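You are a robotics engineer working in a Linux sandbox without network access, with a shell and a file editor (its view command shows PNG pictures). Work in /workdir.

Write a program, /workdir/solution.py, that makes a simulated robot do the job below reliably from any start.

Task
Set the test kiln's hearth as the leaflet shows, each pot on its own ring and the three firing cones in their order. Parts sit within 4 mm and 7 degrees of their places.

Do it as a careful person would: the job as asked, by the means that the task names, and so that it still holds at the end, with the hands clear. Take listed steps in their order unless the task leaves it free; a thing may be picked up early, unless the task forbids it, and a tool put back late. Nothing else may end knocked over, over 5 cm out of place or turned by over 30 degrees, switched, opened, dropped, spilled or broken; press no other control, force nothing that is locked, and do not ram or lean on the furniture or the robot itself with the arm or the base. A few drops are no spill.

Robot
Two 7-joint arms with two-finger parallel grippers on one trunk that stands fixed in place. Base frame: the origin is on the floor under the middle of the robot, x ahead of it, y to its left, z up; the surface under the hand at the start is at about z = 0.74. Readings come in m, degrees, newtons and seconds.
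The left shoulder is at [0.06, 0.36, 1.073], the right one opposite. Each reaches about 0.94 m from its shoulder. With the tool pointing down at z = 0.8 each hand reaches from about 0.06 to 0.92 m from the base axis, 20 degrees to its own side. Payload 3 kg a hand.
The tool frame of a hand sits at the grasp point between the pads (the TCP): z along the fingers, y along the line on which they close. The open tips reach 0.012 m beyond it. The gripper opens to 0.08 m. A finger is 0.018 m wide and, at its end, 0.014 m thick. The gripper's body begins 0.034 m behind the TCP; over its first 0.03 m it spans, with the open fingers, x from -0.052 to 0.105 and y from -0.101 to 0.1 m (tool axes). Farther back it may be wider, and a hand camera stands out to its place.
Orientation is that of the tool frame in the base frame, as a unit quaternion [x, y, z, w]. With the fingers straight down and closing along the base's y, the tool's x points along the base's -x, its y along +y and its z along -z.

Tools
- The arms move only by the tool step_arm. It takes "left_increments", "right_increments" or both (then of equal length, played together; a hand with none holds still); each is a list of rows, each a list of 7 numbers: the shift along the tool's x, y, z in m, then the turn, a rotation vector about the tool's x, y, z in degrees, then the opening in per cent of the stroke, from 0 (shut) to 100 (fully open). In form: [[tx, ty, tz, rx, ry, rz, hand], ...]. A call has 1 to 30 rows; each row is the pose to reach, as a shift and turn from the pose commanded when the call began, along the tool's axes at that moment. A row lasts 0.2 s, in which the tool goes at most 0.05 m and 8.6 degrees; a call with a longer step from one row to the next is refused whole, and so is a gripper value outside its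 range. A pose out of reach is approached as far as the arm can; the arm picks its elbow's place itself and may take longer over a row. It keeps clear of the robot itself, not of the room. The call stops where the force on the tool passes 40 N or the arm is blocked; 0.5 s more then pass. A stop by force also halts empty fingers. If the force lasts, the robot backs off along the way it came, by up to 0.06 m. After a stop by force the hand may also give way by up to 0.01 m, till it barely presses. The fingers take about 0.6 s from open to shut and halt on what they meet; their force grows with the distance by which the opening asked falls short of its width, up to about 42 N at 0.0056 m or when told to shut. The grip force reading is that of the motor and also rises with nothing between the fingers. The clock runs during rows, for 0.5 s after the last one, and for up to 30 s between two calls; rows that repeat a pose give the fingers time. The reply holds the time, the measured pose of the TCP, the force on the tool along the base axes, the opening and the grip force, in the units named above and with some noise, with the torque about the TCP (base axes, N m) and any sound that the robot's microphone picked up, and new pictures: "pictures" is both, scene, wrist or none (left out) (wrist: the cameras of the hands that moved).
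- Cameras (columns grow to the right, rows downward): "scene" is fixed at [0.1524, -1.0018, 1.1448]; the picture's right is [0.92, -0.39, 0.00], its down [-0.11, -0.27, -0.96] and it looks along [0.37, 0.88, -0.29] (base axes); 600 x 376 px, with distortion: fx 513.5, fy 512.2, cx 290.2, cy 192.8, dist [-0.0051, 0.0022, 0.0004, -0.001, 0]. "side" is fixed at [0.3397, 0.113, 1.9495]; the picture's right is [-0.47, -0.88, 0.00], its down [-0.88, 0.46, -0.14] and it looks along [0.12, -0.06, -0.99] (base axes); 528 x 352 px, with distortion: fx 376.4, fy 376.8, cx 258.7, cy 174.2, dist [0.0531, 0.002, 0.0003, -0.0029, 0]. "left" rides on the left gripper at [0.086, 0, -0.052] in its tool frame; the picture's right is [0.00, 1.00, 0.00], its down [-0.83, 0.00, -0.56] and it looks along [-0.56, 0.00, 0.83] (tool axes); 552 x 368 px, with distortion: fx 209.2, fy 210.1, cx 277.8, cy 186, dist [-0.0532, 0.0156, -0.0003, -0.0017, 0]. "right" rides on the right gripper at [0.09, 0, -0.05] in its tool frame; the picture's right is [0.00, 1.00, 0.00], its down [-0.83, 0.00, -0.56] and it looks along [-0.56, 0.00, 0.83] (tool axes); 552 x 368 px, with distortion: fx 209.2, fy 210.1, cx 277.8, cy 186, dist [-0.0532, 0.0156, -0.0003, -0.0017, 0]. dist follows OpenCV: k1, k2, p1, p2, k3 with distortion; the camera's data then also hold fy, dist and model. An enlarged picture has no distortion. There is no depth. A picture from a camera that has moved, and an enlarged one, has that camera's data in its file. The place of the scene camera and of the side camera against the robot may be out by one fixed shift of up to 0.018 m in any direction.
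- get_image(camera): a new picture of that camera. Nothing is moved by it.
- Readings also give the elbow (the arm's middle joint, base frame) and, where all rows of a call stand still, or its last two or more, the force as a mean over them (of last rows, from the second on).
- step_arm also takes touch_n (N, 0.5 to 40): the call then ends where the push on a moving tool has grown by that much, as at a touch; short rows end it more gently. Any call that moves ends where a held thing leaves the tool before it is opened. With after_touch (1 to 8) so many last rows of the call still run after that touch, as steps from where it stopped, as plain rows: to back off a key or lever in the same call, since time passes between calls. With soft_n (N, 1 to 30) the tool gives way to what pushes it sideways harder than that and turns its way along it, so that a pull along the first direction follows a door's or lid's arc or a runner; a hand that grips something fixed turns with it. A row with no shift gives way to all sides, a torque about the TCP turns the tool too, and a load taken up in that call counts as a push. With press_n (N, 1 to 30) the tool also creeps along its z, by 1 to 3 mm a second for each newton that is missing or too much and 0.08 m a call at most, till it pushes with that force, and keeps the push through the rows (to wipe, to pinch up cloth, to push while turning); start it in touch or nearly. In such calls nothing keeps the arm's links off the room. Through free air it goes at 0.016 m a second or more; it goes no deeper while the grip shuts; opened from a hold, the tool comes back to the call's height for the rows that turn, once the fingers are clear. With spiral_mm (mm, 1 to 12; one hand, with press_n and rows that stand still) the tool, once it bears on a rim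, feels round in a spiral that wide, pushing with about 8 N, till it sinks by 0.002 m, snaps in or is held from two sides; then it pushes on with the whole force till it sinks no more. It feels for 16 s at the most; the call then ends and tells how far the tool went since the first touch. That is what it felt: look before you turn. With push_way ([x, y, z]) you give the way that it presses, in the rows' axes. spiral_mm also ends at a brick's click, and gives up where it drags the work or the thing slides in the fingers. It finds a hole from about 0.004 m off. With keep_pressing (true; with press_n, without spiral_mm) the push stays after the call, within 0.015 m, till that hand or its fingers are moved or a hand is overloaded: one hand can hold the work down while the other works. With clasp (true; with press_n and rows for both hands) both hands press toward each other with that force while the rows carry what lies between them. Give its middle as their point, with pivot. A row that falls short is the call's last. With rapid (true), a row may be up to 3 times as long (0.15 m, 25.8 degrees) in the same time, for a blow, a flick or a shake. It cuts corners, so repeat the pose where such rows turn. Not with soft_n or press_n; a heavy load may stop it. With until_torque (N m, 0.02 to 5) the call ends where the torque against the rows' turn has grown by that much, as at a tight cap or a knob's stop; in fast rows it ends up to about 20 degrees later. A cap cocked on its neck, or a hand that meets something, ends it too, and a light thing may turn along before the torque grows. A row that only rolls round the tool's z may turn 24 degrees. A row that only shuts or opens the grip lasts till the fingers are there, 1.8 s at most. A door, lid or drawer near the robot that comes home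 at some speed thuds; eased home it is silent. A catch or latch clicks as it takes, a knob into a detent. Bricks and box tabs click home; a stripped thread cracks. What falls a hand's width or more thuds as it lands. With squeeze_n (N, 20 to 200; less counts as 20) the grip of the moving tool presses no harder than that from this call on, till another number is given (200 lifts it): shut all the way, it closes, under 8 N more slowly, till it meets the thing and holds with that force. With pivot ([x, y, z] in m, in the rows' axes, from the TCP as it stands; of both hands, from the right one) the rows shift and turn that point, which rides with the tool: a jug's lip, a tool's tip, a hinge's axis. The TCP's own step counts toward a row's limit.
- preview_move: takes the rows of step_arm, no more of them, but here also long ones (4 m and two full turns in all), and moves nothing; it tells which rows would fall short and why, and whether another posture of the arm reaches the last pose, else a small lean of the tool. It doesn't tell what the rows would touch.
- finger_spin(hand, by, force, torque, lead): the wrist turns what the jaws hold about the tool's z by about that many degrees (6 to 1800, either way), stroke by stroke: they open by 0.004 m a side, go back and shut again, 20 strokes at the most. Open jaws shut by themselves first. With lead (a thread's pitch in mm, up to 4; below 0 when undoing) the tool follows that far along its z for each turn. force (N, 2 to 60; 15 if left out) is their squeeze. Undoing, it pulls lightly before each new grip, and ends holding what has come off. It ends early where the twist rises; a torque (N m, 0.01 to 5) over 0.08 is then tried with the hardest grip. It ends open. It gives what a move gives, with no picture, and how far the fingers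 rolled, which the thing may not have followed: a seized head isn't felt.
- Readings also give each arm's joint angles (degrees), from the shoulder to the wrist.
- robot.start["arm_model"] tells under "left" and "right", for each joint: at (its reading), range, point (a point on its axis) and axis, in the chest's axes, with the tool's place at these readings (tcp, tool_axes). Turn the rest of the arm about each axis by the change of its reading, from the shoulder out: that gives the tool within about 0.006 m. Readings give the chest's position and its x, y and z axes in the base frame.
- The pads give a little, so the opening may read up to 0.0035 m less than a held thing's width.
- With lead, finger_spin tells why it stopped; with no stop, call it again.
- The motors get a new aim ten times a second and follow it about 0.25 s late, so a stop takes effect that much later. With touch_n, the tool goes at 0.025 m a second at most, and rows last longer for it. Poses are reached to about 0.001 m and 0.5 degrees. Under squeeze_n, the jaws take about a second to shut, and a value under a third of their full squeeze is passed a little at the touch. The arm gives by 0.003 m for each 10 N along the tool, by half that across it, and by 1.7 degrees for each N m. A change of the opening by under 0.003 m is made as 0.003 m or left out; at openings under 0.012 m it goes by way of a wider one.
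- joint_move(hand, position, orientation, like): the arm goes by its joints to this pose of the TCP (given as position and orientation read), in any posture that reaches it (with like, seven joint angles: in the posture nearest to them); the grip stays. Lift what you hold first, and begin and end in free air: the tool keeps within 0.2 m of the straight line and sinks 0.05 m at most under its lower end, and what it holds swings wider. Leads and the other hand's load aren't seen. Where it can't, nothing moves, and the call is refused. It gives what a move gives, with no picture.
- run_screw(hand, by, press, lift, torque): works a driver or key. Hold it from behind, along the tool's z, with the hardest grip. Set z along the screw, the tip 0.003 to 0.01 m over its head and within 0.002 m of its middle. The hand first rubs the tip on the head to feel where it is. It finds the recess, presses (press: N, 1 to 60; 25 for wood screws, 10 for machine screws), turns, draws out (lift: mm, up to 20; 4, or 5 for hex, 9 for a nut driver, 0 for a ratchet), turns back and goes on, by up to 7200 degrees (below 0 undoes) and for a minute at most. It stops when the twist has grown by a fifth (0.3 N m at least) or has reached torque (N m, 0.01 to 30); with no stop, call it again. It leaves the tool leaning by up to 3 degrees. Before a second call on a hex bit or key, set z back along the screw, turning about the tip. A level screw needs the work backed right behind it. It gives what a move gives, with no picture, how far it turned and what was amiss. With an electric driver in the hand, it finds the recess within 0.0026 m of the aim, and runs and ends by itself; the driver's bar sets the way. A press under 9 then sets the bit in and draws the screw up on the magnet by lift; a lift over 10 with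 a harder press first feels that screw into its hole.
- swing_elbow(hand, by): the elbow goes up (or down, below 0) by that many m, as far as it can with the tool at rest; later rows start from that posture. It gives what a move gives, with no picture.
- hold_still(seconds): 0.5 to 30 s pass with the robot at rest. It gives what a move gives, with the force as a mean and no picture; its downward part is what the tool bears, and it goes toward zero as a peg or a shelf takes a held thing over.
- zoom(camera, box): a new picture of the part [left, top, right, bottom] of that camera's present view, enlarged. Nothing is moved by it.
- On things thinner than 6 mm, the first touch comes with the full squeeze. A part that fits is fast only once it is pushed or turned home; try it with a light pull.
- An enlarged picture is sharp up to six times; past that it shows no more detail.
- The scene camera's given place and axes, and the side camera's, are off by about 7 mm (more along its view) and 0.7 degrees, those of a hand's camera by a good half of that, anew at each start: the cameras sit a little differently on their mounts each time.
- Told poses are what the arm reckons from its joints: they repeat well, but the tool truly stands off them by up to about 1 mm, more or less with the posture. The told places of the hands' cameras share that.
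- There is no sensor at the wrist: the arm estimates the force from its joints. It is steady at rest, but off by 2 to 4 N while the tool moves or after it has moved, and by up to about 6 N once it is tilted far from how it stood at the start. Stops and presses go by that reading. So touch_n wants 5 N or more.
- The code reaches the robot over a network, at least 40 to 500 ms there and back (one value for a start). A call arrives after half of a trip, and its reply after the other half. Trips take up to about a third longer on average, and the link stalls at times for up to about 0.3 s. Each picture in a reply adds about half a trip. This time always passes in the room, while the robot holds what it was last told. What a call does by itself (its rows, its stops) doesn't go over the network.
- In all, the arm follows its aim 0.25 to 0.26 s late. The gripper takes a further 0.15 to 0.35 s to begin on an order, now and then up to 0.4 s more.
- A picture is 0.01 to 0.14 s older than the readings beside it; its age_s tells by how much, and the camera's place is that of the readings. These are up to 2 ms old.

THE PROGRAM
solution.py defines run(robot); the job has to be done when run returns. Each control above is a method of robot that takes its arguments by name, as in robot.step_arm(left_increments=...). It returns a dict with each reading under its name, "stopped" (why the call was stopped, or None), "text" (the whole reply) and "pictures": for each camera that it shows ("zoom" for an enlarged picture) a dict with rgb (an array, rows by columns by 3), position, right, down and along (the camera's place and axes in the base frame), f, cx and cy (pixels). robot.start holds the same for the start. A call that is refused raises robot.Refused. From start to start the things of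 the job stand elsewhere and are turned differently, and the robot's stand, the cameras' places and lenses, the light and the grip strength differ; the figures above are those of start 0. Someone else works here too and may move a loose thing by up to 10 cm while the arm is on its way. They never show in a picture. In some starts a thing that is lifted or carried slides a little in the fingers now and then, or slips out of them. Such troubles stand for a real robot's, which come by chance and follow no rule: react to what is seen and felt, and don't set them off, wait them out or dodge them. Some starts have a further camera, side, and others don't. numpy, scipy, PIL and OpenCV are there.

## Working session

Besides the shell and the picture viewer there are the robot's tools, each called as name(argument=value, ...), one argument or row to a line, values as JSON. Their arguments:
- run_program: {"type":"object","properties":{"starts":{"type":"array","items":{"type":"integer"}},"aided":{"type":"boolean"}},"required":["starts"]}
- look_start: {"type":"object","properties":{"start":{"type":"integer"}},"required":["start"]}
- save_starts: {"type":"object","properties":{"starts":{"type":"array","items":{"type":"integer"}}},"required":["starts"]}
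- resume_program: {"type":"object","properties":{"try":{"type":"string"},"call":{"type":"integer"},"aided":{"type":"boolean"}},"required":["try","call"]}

Start 0 reads:
t: 0.0
left_position: [0.6146, 0.3159, 1.0261]
left_orientation: [-0.001, 1.0, 0.0, 0.001]
left_force: [0.0, 0.0, 0.0]
left_moment: [0.0, 0.0, 0.0]
left_opening: 0.0799
left_finger_force: 0.0
left_joint angles: [4.5, 4.1, 0.1, 120.4, 0.0, 55.4, 4.7]
left_elbow: [0.164, 0.352, 1.382]
right_position: [0.6074, -0.1376, 1.0789]
right_orientation: [0.0, 1.0, 0.0, 0.0]
right_force: [0.0, 0.0, 0.0]
right_moment: [0.0, 0.0, 0.0]
right_opening: 0.0799
right_finger_force: 0.1
right_joint angles: [17.0, 7.1, 5.3, 108.4, -0.7, 64.5, 22.6]
right_elbow: [0.1732, -0.317, 1.3761]
chest position: [0.0001, -0.0, 1.073]
chest axes: [[1.0, 0.0, 0.0], [0.0, 1.0, 0.0], [0.0, 0.0, 1.0]]
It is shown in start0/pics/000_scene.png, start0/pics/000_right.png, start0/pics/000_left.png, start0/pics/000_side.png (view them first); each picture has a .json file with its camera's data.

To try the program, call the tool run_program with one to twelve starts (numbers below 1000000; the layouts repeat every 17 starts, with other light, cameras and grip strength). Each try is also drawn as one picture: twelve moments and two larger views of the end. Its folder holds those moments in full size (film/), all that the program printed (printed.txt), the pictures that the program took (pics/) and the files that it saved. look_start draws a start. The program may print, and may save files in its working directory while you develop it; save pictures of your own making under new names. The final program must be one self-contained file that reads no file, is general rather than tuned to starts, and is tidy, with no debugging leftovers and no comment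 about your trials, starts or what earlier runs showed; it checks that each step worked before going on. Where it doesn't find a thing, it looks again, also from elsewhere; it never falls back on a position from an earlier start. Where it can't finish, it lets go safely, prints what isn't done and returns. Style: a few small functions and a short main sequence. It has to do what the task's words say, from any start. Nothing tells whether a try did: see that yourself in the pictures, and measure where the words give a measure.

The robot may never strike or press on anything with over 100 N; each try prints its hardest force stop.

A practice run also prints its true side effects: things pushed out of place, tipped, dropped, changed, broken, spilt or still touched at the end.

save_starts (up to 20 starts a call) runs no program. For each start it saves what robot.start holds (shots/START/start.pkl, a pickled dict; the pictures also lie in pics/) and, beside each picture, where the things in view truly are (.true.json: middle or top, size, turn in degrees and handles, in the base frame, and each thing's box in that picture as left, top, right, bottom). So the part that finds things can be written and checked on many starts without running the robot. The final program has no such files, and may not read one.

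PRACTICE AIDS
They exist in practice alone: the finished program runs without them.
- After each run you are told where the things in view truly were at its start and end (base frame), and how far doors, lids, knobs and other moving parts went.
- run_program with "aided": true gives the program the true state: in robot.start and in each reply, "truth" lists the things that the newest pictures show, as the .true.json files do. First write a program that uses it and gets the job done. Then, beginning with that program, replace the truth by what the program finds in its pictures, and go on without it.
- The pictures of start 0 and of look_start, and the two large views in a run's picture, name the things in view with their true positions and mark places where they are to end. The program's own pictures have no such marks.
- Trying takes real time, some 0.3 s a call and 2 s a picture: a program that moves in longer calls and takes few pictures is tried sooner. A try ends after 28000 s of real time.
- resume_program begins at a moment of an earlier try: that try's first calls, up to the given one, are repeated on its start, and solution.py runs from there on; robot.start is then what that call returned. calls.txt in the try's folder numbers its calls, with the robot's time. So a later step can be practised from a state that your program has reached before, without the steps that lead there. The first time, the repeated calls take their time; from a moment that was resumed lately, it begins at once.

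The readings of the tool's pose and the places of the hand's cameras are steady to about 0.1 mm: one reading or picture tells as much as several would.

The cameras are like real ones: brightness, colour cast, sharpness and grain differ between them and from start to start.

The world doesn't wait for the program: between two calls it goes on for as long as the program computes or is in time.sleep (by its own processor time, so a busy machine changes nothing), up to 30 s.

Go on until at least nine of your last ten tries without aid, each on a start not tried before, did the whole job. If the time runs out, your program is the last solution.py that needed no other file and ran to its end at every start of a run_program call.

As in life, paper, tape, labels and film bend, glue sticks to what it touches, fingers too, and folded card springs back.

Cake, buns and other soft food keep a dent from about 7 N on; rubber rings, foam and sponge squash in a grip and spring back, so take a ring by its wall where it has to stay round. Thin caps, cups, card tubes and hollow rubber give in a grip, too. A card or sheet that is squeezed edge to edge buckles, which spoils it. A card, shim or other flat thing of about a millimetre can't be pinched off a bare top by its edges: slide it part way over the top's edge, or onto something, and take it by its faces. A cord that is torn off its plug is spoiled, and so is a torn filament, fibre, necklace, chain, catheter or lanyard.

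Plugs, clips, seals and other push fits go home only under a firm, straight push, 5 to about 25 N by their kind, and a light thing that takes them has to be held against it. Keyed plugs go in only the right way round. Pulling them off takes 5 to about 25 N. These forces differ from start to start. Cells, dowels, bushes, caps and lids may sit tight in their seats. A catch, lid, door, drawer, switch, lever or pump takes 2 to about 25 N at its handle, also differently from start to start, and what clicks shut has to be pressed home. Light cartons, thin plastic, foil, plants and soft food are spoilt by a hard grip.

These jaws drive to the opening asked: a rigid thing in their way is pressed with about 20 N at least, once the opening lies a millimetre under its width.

```bash
cd /workdir; ls -laR . | head -50; cat start0/pics/*.json; nproc; free -g; python3 -V; pip list 2>/dev/null | head -50
```

```text
.:
total 16
drwxr-xr-x  4 agent agent 4096 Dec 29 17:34 .
drwxr-xr-x 22 root  root  4096 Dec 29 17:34 ..
drwxr-xr-x  2 agent agent 4096 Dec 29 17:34 pics
drwxr-xr-x  3 agent agent 4096 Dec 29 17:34 start0

./pics:
total 8
drwxr-xr-x 2 agent agent 4096 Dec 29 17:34 .
drwxr-xr-x 4 agent agent 4096 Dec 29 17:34 ..

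./start0:
total 12
drwxr-xr-x 3 agent agent 4096 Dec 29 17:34 .
drwxr-xr-x 4 agent agent 4096 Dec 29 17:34 ..
drwxr-xr-x 2 agent agent 4096 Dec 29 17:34 pics

./start0/pics:
total 1232
drwxr-xr-x 2 agent agent   4096 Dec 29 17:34 .
drwxr-xr-x 3 agent agent   4096 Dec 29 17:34 ..
-rw-r--r-- 1 agent agent    275 Jan  1  1970 000_left.json
-rw-r--r-- 1 agent agent 269297 Jan  1  1970 000_left.png
-rw-r--r-- 1 agent agent    276 Jan  1  1970 000_right.json
-rw-r--r-- 1 agent agent 323999 Jan  1  1970 000_right.png
-rw-r--r-- 1 agent agent    275 Jan  1  1970 000_scene.json
-rw-r--r-- 1 agent agent 325181 Jan  1  1970 000_scene.png
-rw-r--r-- 1 agent agent    274 Jan  1  1970 000_side.json
-rw-r--r-- 1 agent agent 307415 Jan  1  1970 000_side.png
{"position": [0.528, 0.3171, 1.0784], "right": [-0.0018, 1.0, -0.0005], "down": [0.8257, 0.0018, 0.5641], "along": [0.5641, 0.0006, -0.8257], "f": 209.2, "cx": 277.8, "cy": 186.0, "fy": 210.1, "dist": [-0.0532, 0.0156, -0.0003, -0.0017, 0], "model": "radial", "age_s": 0.101}{"position": [0.5166, -0.1373, 1.1287], "right": [-0.001, 1.0, -0.0006], "down": [0.8264, 0.0012, 0.5631], "along": [0.5631, 0.0001, -0.8264], "f": 209.2, "cx": 277.8, "cy": 186.0, "fy": 210.1, "dist": [-0.0532, 0.0156, -0.0003, -0.0017, 0], "model": "radial", "age_s": 0.106}{"position": [0.1524, -1.0018, 1.1448], "right": [0.9203, -0.3911, 0.0], "down": [-0.1135, -0.267, -0.957], "along": [0.3743, 0.8808, -0.2901], "f": 513.5, "cx": 290.2, "cy": 192.8, "fy": 512.2, "dist": [-0.0051, 0.0022, 0.0004, -0.001, 0], "model": "radial", "age_s": 0.103}{"position": [0.3397, 0.113, 1.9495], "right": [-0.4671, -0.8842, 0.0], "down": [-0.8761, 0.4628, -0.1351], "along": [0.1194, -0.0631, -0.9908], "f": 376.4, "cx": 258.7, "cy": 174.2, "fy": 376.8, "dist": [0.0531, 0.002, 0.0003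, -0.0029, 0], "model": "radial", "age_s": 0.11}2
               total        used        free      shared  buff/cache   available
Mem:               3           0           3           0           0           3
Swap:              0           0           0
Python 3.13.15
```

View /workdir/start0/pics/000_scene.png

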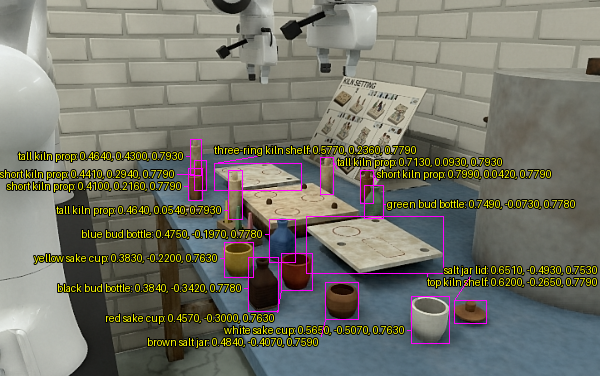

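View /workdir/start0/pics/000_right.png

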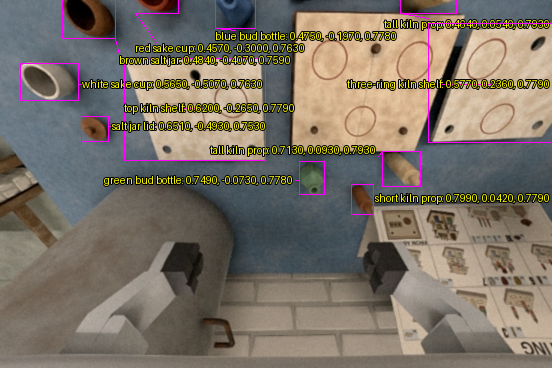

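View /workdir/start0/pics/000_left.png

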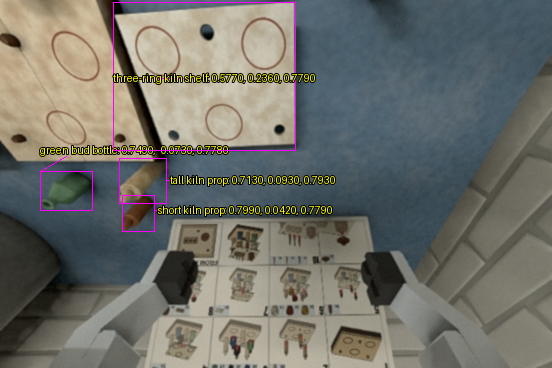

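View /workdir/start0/pics/000_side.png

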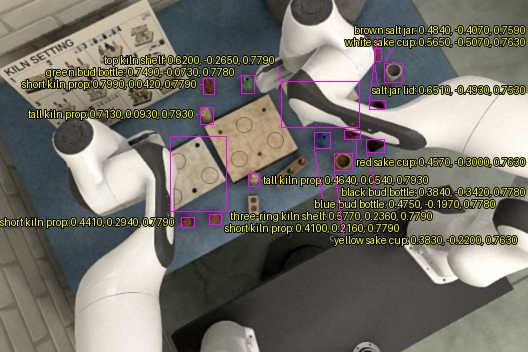

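save_starts(
  starts=[0,1,2,3,4,5,6,7,8,9,10,11,12,13,14,15,16],
)

```text
shots/0: start.pkl, pics/000_scene.true.json, pics/000_right.true.json, pics/000_left.true.json, pics/000_side.true.json
shots/1: start.pkl, pics/000_scene.true.json, pics/000_right.true.json, pics/000_left.true.json, pics/000_side.true.json
shots/2: start.pkl, pics/000_scene.true.json, pics/000_right.true.json, pics/000_left.true.json, pics/000_side.true.json
shots/3: start.pkl, pics/000_scene.true.json, pics/000_right.true.json, pics/000_left.true.json, pics/000_side.true.json
shots/4: start.pkl, pics/000_scene.true.json, pics/000_right.true.json, pics/000_left.true.json, pics/000_side.true.json
shots/5: start.pkl, pics/000_scene.true.json, pics/000_right.true.json, pics/000_left.true.json, pics/000_side.true.json
shots/6: start.pkl, pics/000_scene.true.json, pics/000_right.true.json, pics/000_left.true.json, pics/000_side.true.json
shots/7: start.pkl, pics/000_scene.true.json, pics/000_right.true.json, pics/000_left.true.json, pics/000_side.true.json
shots/8: start.pkl, pics/000_scene.true.json, pics/000_right.true.json, pics/000_left.true.json, pics/000_side.true.json
shots/9: start.pkl, pics/000_scene.true.json, pics/000_right.true.json, pics/000_left.true.json, pics/000_side.true.json
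shots/10: start.pkl, pics/000_scene.true.json, pics/000_right.true.json, pics/000_left.true.json, pics/000_side.true.json
shots/11: start.pkl, pics/000_scene.true.json, pics/000_right.true.json, pics/000_left.true.json, pics/000_side.true.json
shots/12: start.pkl, pics/000_scene.true.json, pics/000_right.true.json, pics/000_left.true.json, pics/000_side.true.json
shots/13: start.pkl, pics/000_scene.true.json, pics/000_right.true.json, pics/000_left.true.json, pics/000_side.true.json
shots/14: start.pkl, pics/000_scene.true.json, pics/000_right.true.json, pics/000_left.true.json, pics/000_side.true.json
shots/15: start.pkl, pics/000_scene.true.json, pics/000_right.true.json, pics/000_left.true.json, pics/000_side.true.json
shots/16: start.pkl, pics/000_scene.true.json, pics/000_right.true.json, pics/000_left.true.json, pics/000_side.true.json
```

```bash
cd /workdir; ls -R shots | head -40; cat shots/0/pics/*scene*.true.json; python3 -c "
import pickle
d=pickle.load(open('shots/0/start.pkl','rb'))
for k,v in d.items():
    if k!='pictures': print(k,v)
print({k:{a:(b if a!='rgb' else b.shape) for a,b in v.items()} for k,v in d['pictures'].items()})
"; python3 -c "
import cv2,scipy,numpy,PIL;print(cv2.__version__,scipy.__version__,numpy.__version__,PIL.__version__)"; python3 -c "import matplotlib"; python3 -c "import numba"; which gcc g++
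```

```text
shots:
0
1
10
11
12
13
14
15
16
2
3
4
5
6
7
8
9

shots/0:
pics
start.pkl

shots/0/pics:
000_left.json
000_left.png
000_left.true.json
000_right.json
000_right.png
000_right.true.json
000_scene.json
000_scene.png
000_scene.true.json
000_side.json
000_side.png
000_side.true.json

shots/1:
pics
start.pkl
{"time_s": 0.0, "things": [{"name": "tall kiln prop", "centre": [0.464, 0.43, 0.793], "size": [0.03, 0.03, 0.107], "yaw": 45.0, "tilt": 0, "foot_top_z": [0.74, 0.847], "box": [190, 139, 201, 175]}, {"name": "tall kiln prop", "centre": [0.464, 0.054, 0.793], "size": [0.03, 0.03, 0.107], "yaw": -160.0, "tilt": 0, "foot_top_z": [0.74, 0.847], "box": [228, 170, 242, 219]}, {"name": "tall kiln prop", "centre": [0.713, 0.093, 0.793], "size": [0.03, 0.03, 0.107], "yaw": -66.0, "tilt": 0, "foot_top_z": [0.74, 0.847], "box": [320, 157, 333, 194]}, {"name": "green bud bottle", "centre": [0.749, -0.073, 0.778], "size": [0.038, 0.038, 0.076], "yaw": 137.0, "tilt": 0, "foot_top_z": [0.74, 0.816], "box": [364, 185, 383, 218]}, {"name": "black bud bottle", "centre": [0.384, -0.342, 0.778], "size": [0.038, 0.038, 0.076], "yaw": 93.0, "tilt": 0, "foot_top_z": [0.74, 0.816], "box": [248, 257, 278, 311]}, {"name": "blue bud bottle", "centre": [0.475, -0.197, 0.778], "size": [0.038, 0.038, 0.076], "yaw": 37.0, "tilt": 0, "foot_top_z": [0.74, 0.816], "box": [269, 219, 295, 262]}, {"name": "three-ring kiln shelf", "centre": [0.577, 0.236, 0.779], "size": [0.2, 0.164, 0.008], "yaw": -87.0, "tilt": 0, "foot_top_z": [0.775, 0.783], "box": [214, 163, 301, 190]}, {"name": "short kiln prop", "centre": [0.799, 0.042, 0.779], "size": [0.03, 0.03, 0.079], "yaw": -106.0, "tilt": 0, "foot_top_z": [0.74, 0.819], "box": [360, 170, 373, 203]}, {"name": "short kiln prop", "centre": [0.441, 0.294,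 0.779], "size": [0.03, 0.03, 0.079], "yaw": 46.0, "tilt": 0, "foot_top_z": [0.74, 0.819], "box": [194, 160, 206, 190]}, {"name": "short kiln prop", "centre": [0.41, 0.216, 0.779], "size": [0.03, 0.03, 0.079], "yaw": -105.0, "tilt": 0, "foot_top_z": [0.74, 0.819], "box": [188, 168, 202, 200]}, {"name": "white sake cup", "centre": [0.565, -0.507, 0.763], "size": [0.05, 0.048, 0.046], "yaw": 172.0, "tilt": 0, "foot_top_z": [0.74, 0.786], "box": [411, 296, 449, 343]}, {"name": "red sake cup", "centre": [0.457, -0.3, 0.763], "size": [0.05, 0.048, 0.046], "yaw": 154.0, "tilt": 0, "foot_top_z": [0.74, 0.786], "box": [281, 253, 312, 290]}, {"name": "yellow sake cup", "centre": [0.383, -0.22, 0.763], "size": [0.05, 0.048, 0.046], "yaw": 3.0, "tilt": 0, "foot_top_z": [0.74, 0.786], "box": [224, 242, 253, 277]}, {"name": "top kiln shelf", "centre": [0.62, -0.265, 0.779], "size": [0.2, 0.164, 0.008], "yaw": -90.0, "tilt": 0, "foot_top_z": [0.775, 0.783], "box": [306, 216, 443, 273]}, {"name": "brown salt jar", "centre": [0.484, -0.407, 0.759], "size": [0.048, 0.046, 0.038], "yaw": 88.0, "tilt": 0, "foot_top_z": [0.74, 0.778], "box": [325, 282, 358, 319]}, {"name": "salt jar lid", "centre": [0.651, -0.493, 0.753], "size": [0.046, 0.046, 0.026], "yaw": 178.0, "tilt": 0, "foot_top_z": [0.74, 0.766], "box": [454, 300, 486, 323]}]}stopped None
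text t: 0.0
left_position: [0.6146, 0.3159, 1.0261]
left_orientation: [-0.001, 1.0, 0.0, 0.001]
left_force: [0.0, 0.0, 0.0]
left_moment: [0.0, 0.0, 0.0]
left_opening: 0.0799
left_finger_force: 0.0
left_joint angles: [4.5, 4.1, 0.1, 120.4, 0.0, 55.4, 4.7]
left_elbow: [0.164, 0.352, 1.382]
right_position: [0.6074, -0.1376, 1.0789]
right_orientation: [0.0, 1.0, 0.0, 0.0]
right_force: [0.0, 0.0, 0.0]
right_moment: [0.0, 0.0, 0.0]
right_opening: 0.0799
right_finger_force: 0.1
right_joint angles: [17.0, 7.1, 5.3, 108.4, -0.7, 64.5, 22.6]
right_elbow: [0.1732, -0.317, 1.3761]
chest position: [0.0001, -0.0, 1.073]
chest axes: [[1.0, 0.0, 0.0], [0.0, 1.0, 0.0], [0.0, 0.0, 1.0]]
t 0.0
left_position [0.6146, 0.3159, 1.0261]
left_orientation [-0.001, 1.0, 0.0, 0.001]
left_force [0.0, 0.0, 0.0]
left_moment [0.0, 0.0, 0.0]
left_opening 0.0799
left_finger_force 0.0
left_joint angles [4.5, 4.1, 0.1, 120.4, 0.0, 55.4, 4.7]
left_elbow [0.164, 0.352, 1.382]
right_position [0.6074, -0.1376, 1.0789]
right_orientation [0.0, 1.0, 0.0, 0.0]
right_force [0.0, 0.0, 0.0]
right_moment [0.0, 0.0, 0.0]
right_opening 0.0799
right_finger_force 0.1
right_joint angles [17.0, 7.1, 5.3, 108.4, -0.7, 64.5, 22.6]
right_elbow [0.1732, -0.317, 1.3761]
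chest position [0.0001, -0.0, 1.073]
chest axes [[1.0, 0.0, 0.0], [0.0, 1.0, 0.0], [0.0, 0.0, 1.0]]
arm_model {'left': {'at': [4.48, 4.06, 0.08, 120.39, -0.05, 55.45, 4.66], 'range': [[-164.0, 164.0], [-99.0, 99.0], [-164.0, 164.0], [6.0, 174.0], [-164.0, 164.0], [-33.0, 179.0], [-209.0, 119.0]], 'point': [[0.06, 0.36, 0.0], [0.06, 0.36, 0.0], [0.0823, 0.3583, 0.3152], [0.1643, 0.3517, 0.3094], [0.5265, 0.3228, 0.1602], [0.5265, 0.3228, 0.1602], [0.6144, 0.3158, 0.0533]], 'axis': [[0.0, 0.0, -1.0], [0.0781, 0.9969, 0.0], [-0.0706, 0.0055, -0.9975], [0.0796, 0.9968, -0.0001], [-0.822, 0.0657, 0.5657], [0.0801, 0.9968, 0.0006], [-0.0018, -0.0004, 1.0]], 'slides': [False, False, False, False, False, False, False], 'tcp': [0.6146, 0.3158, -0.0467], 'tool_axes': [[-1.0, -0.0011, -0.0018], [-0.0011, 1.0, 0.0004], [0.0018, 0.0004, -1.0]]}, 'right': {'at': [17.02, 7.1, 5.34, 108.39, -0.73, 64.51, 22.62], 'range': [[-164.0, 164.0], [-99.0, 99.0], [-164.0, 164.0], [6.0, 174.0], [-164.0, 164.0], [-33.0, 179.0], [-209.0, 119.0]], 'point': [[0.06, -0.36, 0.0], [0.06, -0.36, 0.0], [0.0974, -0.3486, 0.3136], [0.1731, -0.3174, 0.3034], [0.5262, -0.1713, 0.2128], [0.5262, -0.1713, 0.2128], [0.6075, -0.1374, 0.1059]], 'axis': [[0.0, 0.0, 1.0], [-0.2927, 0.9562, 0.0], [0.1182, 0.0362, 0.9923], [-0.3797, 0.925, 0.0115], [0.8334, 0.3475, -0.4299], [-0.3848, 0.923, 0.0], [0.0006, 0.0002, -1.0]], 'slides': [False, False, False, False, False, False, False], 'tcp': [0.6075, -0.1374, 0.0059], 'tool_axes': [[-1.0, -0.0002, -0.0006], [-0.0002, 1.0, 0.0002], [0.0006, 0.0002, -1.0]]}}
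{'scene': {'position': array([ 0.1524, -1.0018,  1.1448]), 'right': array([ 0.9203, -0.3911,  0.    ]), 'down': array([-0.1135, -0.267 , -0.957 ]), 'along': array([ 0.3743,  0.8808, -0.2901]), 'f': 513.5, 'cx': 290.2, 'cy': 192.8, 'fy': 512.2, 'dist': array([-0.0051,  0.0022,  0.0004, -0.001 ,  0.    ]), 'model': 'radial', 'age_s': 0.103, 'rgb': (376, 600, 3)}, 'right': {'position': array([ 0.5166, -0.1373,  1.1287]), 'right': array([-1.e-03,  1.e+00, -6.e-04]), 'down': array([0.8264, 0.0012, 0.5631]), 'along': array([ 5.631e-01,  1.000e-04, -8.264e-01]), 'f': 209.2, 'cx': 277.8, 'cy': 186.0, 'fy': 210.1, 'dist': array([-0.0532,  0.0156, -0.0003, -0.0017,  0.    ]), 'model': 'radial', 'age_s': 0.106, 'rgb': (368, 552, 3)}, 'left': {'position': array([0.528 , 0.3171, 1.0784]), 'right': array([-1.8e-03,  1.0e+00, -5.0e-04]), 'down': array([0.8257, 0.0018, 0.5641]), 'along': array([ 5.641e-01,  6.000e-04, -8.257e-01]), 'f': 209.2, 'cx': 277.8, 'cy': 186.0, 'fy': 210.1, 'dist': array([-0.0532,  0.0156, -0.0003, -0.0017,  0.    ]), 'model': 'radial', 'age_s': 0.101, 'rgb': (368, 552, 3)}, 'side': {'position': array([0.3397, 0.113 , 1.9495]), 'right': array([-0.4671, -0.8842,  0.    ]), 'down': array([-0.8761,  0.4628, -0.1351]), 'along': array([ 0.1194, -0.0631, -0.9908]), 'f': 376.4, 'cx': 258.7, 'cy': 174.2, 'fy': 376.8, 'dist': array([ 0.0531,  0.002 ,  0.0003, -0.0029,  0.    ]), 'model': 'radial', 'age_s': 0.11, 'rgb': (352, 528, 3)}}
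4.12.0 1.16.1 2.3.5 12.3.0Traceback (most recent call last):
  File "<string>", line 1, in <module>
    import matplotlib
ModuleNotFoundError: No module named 'matplotlib'
Traceback (most recent call last):
  File "<string>", line 1, in <module>
    import numba
ModuleNotFoundError: No module named 'numba'
which: no gcc in (/usr/local/sbin:/usr/local/bin:/usr/sbin:/usr/bin:/sbin:/bin)
which: no g++ in (/usr/local/sbin:/usr/local/bin:/usr/sbin:/usr/bin:/sbin:/bin)
```

```bash
cd /workdir; cat > solution.py <<'E'
import numpy as np, pickle
from PIL import Image
def run(robot):
    for i,box in enumerate([[300,70,440,200],[335,75,395,125],[370,85,430,135],[305,110,375,165],[350,125,420,195]]):
        r=robot.zoom(camera='scene',box=box)
        p=r['pictures']['zoom']
        print({k:(v if k!='rgb' else v.shape) for k,v in p.items()})
        print(r['text'])
    for i,box in enumerate([[140,200,400,368],[160,210,280,300],[260,210,380,300]]):
        r=robot.zoom(camera='left',box=box)
        p=r['pictures']['zoom']
        print({k:(v if k!='rgb' else v.shape) for k,v in p.items()})
    r=robot.zoom(camera='side',box=[0,0,200,140])
    print(dir(robot))
E
python3 -c "
from PIL import Image
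import glob
for name in ['scene']:
    W=Image.new('RGB',(600*3,376*3))
    for i in range(9):
        W.paste(Image.open(f'shots/{i}/pics/000_{name}.png'),(600*(i%3),376*(i//3)))
    W.save('/tmp/m1.png')
    W=Image.new('RGB',(600*3,376*3))
    for i in range(8):
        W.paste(Image.open(f'shots/{i+9}/pics/000_{name}.png'),(600*(i%3),376*(i//3)))
    W.save('/tmp/m2.png')
"
```

```text
(no output)
```

run_program(
  starts=[0],
  aided=true,
)

```text
start 0: the program ran to its end; ended at 1 s after 9 calls; force stops 0; side effects: none; picture: runs/002_start0/film.png
truly, at the start (base frame, m): tall kiln prop middle [0.464, 0.43, 0.793], turned 45.0 degrees; tall kiln prop middle [0.464, 0.054, 0.793], turned -160.0 degrees; tall kiln prop middle [0.713, 0.093, 0.793], turned -66.0 degrees; green bud bottle middle [0.749, -0.073, 0.778], turned 137.0 degrees; black bud bottle middle [0.384, -0.342, 0.778], turned 93.0 degrees; blue bud bottle middle [0.475, -0.197, 0.778], turned 37.0 degrees; three-ring kiln shelf middle [0.577, 0.236, 0.779], turned -87.0 degrees; short kiln prop middle [0.799, 0.042, 0.779], turned -106.0 degrees; short kiln prop middle [0.441, 0.294, 0.779], turned 46.0 degrees; short kiln prop middle [0.41, 0.216, 0.779], turned -105.0 degrees; white sake cup middle [0.565, -0.507, 0.763], turned 172.0 degrees; red sake cup middle [0.457, -0.3, 0.763], turned 154.0 degrees; yellow sake cup middle [0.383, -0.22, 0.763], turned 3.0 degrees; top kiln shelf middle [0.62, -0.265, 0.779], turned -90.0 degrees; brown salt jar middle [0.484, -0.407, 0.759], turned 88.0 degrees; salt jar lid middle [0.651, -0.493, 0.753], turned 178.0 degrees
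truly, at the end (base frame, m): tall kiln prop middle [0.464, 0.43, 0.793], turned 45.0 degrees; tall kiln prop middle [0.464, 0.054, 0.793], turned -160.0 degrees; tall kiln prop middle [0.713, 0.093, 0.793], turned -66.0 degrees; green bud bottle middle [0.749, -0.073, 0.778], turned 137.0 degrees; black bud bottle middle [0.384, -0.342, 0.778], turned 93.0 degrees; blue bud bottle middle [0.475, -0.197, 0.778], turned 37.0 degrees; three-ring kiln shelf middle [0.577, 0.236, 0.779], turned -87.0 degrees; short kiln prop middle [0.799, 0.042, 0.779], turned -106.0 degrees; short kiln prop middle [0.441, 0.294, 0.779], turned 46.0 degrees; short kiln prop middle [0.41, 0.216, 0.779], turned -105.0 degrees; white sake cup middle [0.565, -0.507, 0.763], turned 172.0 degrees; red sake cup middle [0.457, -0.3, 0.763], turned 154.0 degrees; yellow sake cup middle [0.383, -0.22, 0.763], turned 3.0 degrees; top kiln shelf middle [0.62, -0.265, 0.779], turned -90.0 degrees; brown salt jar middle [0.484, -0.407, 0.759], turned 88.0 degrees; salt jar lid middle [0.651, -0.493, 0.753], turned 178.0 degrees
f, cx and cy of its own
{'position': array([ 0.1524, -1.0018,  1.1448]), 'right': array([ 0.9203, -0.3911,  0.    ]), 'down': array([-0.1135, -0.267 , -0.957 ]), 'along': array([ 0.3743,  0.8808, -0.2901]), 'f': 3850.3, 'cx': -261.6, 'cy': 886.5, 'age_s': 0.093, 'rgb': (377, 600, 3)}
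7.50 times; it has an f, cx and cy of its own
{'position': array([ 0.1524, -1.0018,  1.1448]), 'right': array([ 0.9203, -0.3911,  0.    ]), 'down': array([-0.1135, -0.267 , -0.957 ]), 'along': array([ 0.3743,  0.8808, -0.2901]), 'f': 3843.9, 'cx': -523.0, 'cy': 810.4, 'age_s': 0.09, 'rgb': (377, 600, 3)}
7.49 times; it has an f, cx and cy of its own
{'position': array([ 0.1524, -1.0018,  1.1448]), 'right': array([ 0.9203, -0.3911,  0.    ]), 'down': array([-0.1135, -0.267 , -0.957 ]), 'along': array([ 0.3743,  0.8808, -0.2901]), 'f': 3502.4, 'cx': -40.2, 'cy': 566.5, 'age_s': 0.087, 'rgb': (377, 600, 3)}
6.82 times; it has an f, cx and cy of its own
{'position': array([ 0.1524, -1.0018,  1.1448]), 'right': array([ 0.9203, -0.3911,  0.    ]), 'down': array([-0.1135, -0.267 , -0.957 ]), 'along': array([ 0.3743,  0.8808, -0.2901]), 'f': 2755.5, 'cx': -209.2, 'cy': 364.9, 'age_s': 0.107, 'rgb': (377, 600, 3)}
5.37 times; it has an f, cx and cy of its own
{'position': array([0.528 , 0.3171, 1.0784]), 'right': array([-1.7e-03,  1.0e+00, -4.0e-04]), 'down': array([0.8257, 0.0017, 0.5641]), 'along': array([ 5.641e-01,  6.000e-04, -8.257e-01]), 'f': 425.3, 'cx': 291.0, 'cy': -20.9, 'age_s': 0.083, 'rgb': (372, 552, 3)}
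{'position': array([0.528 , 0.3171, 1.0784]), 'right': array([-1.8e-03,  1.0e+00, -4.0e-04]), 'down': array([0.8257, 0.0017, 0.5641]), 'along': array([ 5.641e-01,  6.000e-04, -8.257e-01]), 'f': 839.7, 'cx': 513.4, 'cy': -96.1, 'age_s': 0.103, 'rgb': (372, 552, 3)}
{'position': array([0.528 , 0.3171, 1.0784]), 'right': array([-1.8e-03,  1.0e+00, -5.0e-04]), 'down': array([0.8257, 0.0018, 0.5641]), 'along': array([ 5.641e-01,  6.000e-04, -8.257e-01]), 'f': 838.9, 'cx': 100.9, 'cy': -96.0, 'age_s': 0.1, 'rgb': (372, 552, 3)}
['Refused', '__class__', '__delattr__', '__dict__', '__dir__', '__doc__', '__eq__', '__firstlineno__', '__format__', '__ge__', '__getattr__', '__getattribute__', '__getstate__', '__gt__', '__hash__', '__init__', '__init_subclass__', '__le__', '__lt__', '__module__', '__ne__', '__new__', '__reduce__', '__reduce_ex__', '__repr__', '__setattr__', '__sizeof__', '__static_attributes__', '__str__', '__subclasshook__', '__weakref__', '_answer', '_n', 'start']
```

View /tmp/m1.png

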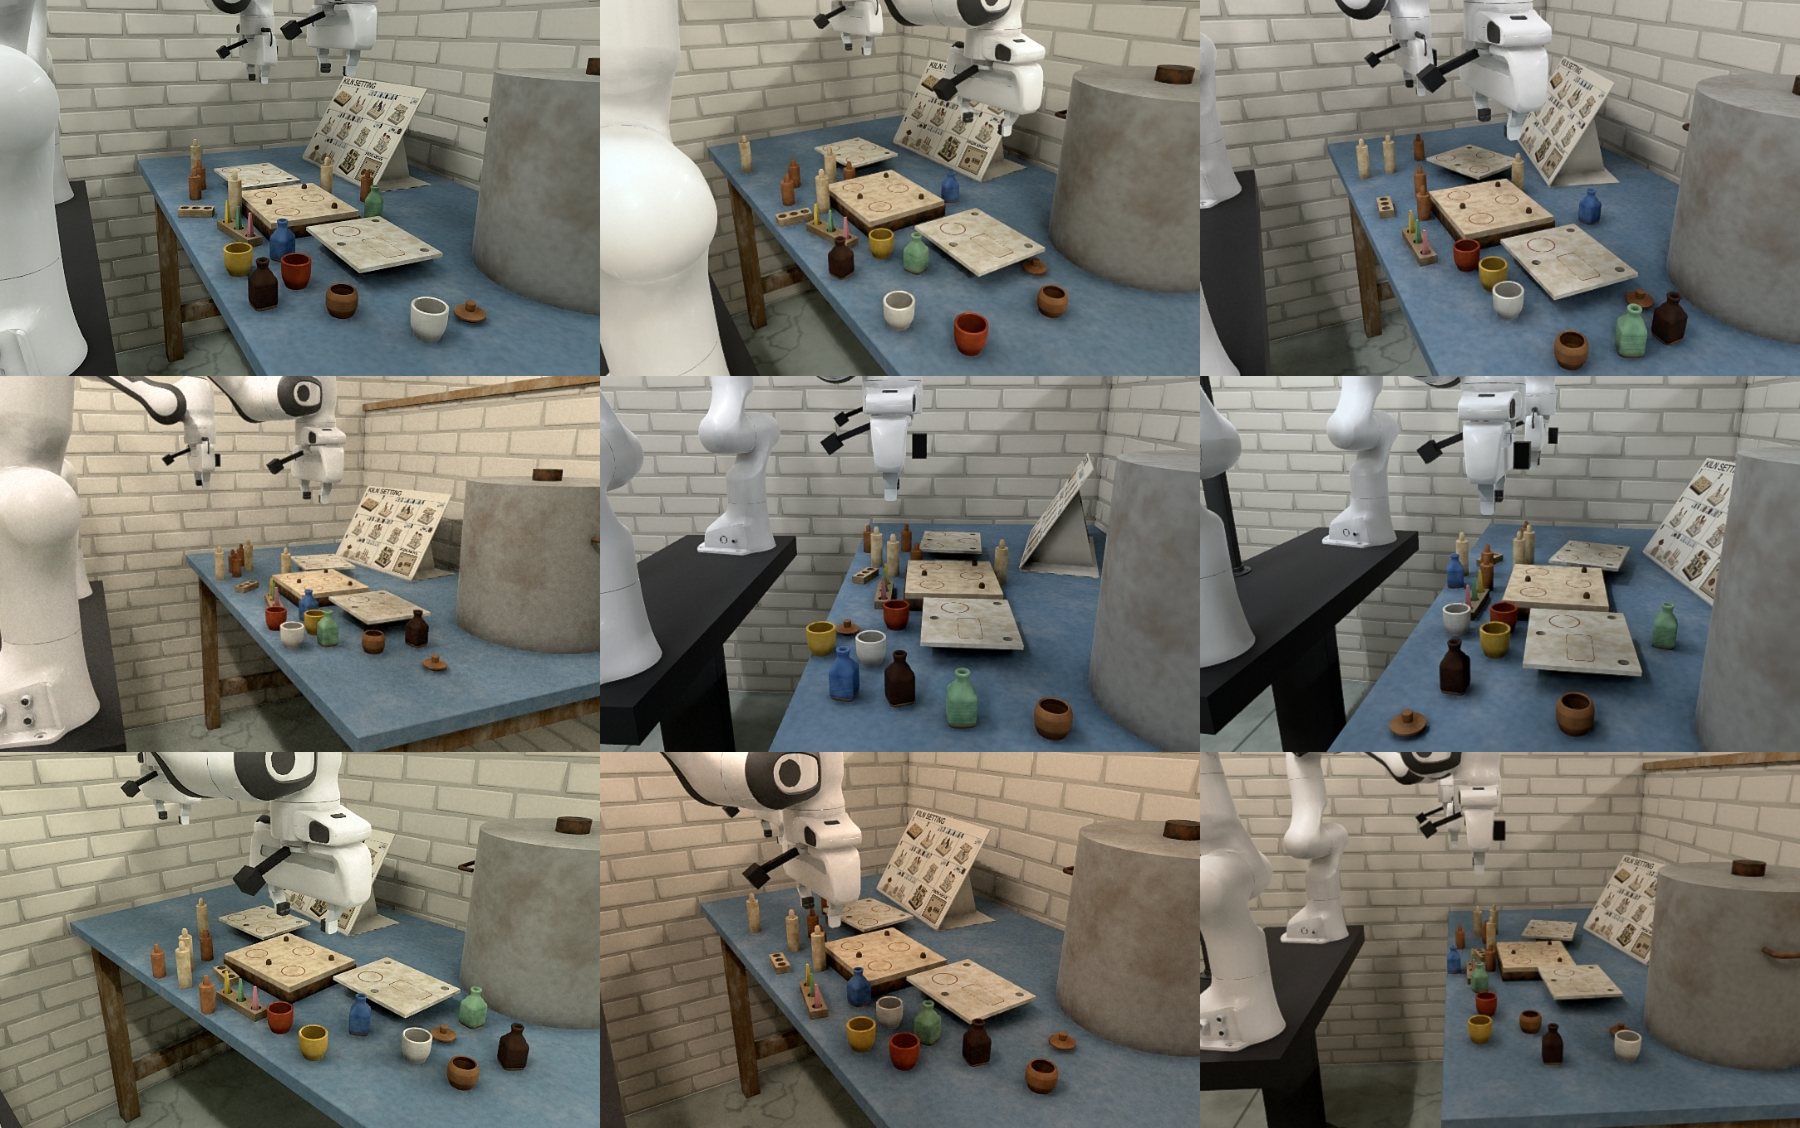

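```bash
cd /workdir; ls -R runs/002_start0; cat runs/002_start0/calls.txt; python3 -c "
from PIL import Image
import glob
fs=sorted(glob.glob('runs/002_start0/pics/*zoom*.png'))
W=Image.new('RGB',(600*3,377*3))
for i,f in enumerate(fs):
    im=Image.open(f)
    if i in (5,6,7): im=im.rotate(180)
    W.paste(im,(600*(i%3),377*(i//3)))
W.save('/tmp/m1.png')
"
```

```text
runs/002_start0:
calls.txt
film
film.png
pics
printed.txt
solution.py

runs/002_start0/film:
00_0s.png
01_0s.png
02_0s.png
03_0s.png
04_0s.png
05_0s.png
06_1s.png
07_1s.png
08_1s.png
09_1s.png
10_1s.png
11_1s.png

runs/002_start0/pics:
000_left.json
000_left.png
000_right.json
000_right.png
000_scene.json
000_scene.png
000_side.json
000_side.png
001_zoom.json
001_zoom.png
002_zoom.json
002_zoom.png
003_zoom.json
003_zoom.png
004_zoom.json
004_zoom.png
005_zoom.json
005_zoom.png
006_zoom.json
006_zoom.png
007_zoom.json
007_zoom.png
008_zoom.json
008_zoom.png
009_zoom.json
009_zoom.png
1 0.1 s zoom
2 0.2 s zoom
3 0.3 s zoom
4 0.5 s zoom
5 0.6 s zoom
6 0.7 s zoom
7 0.8 s zoom
8 0.9 s zoom
9 1.1 s zoom
```

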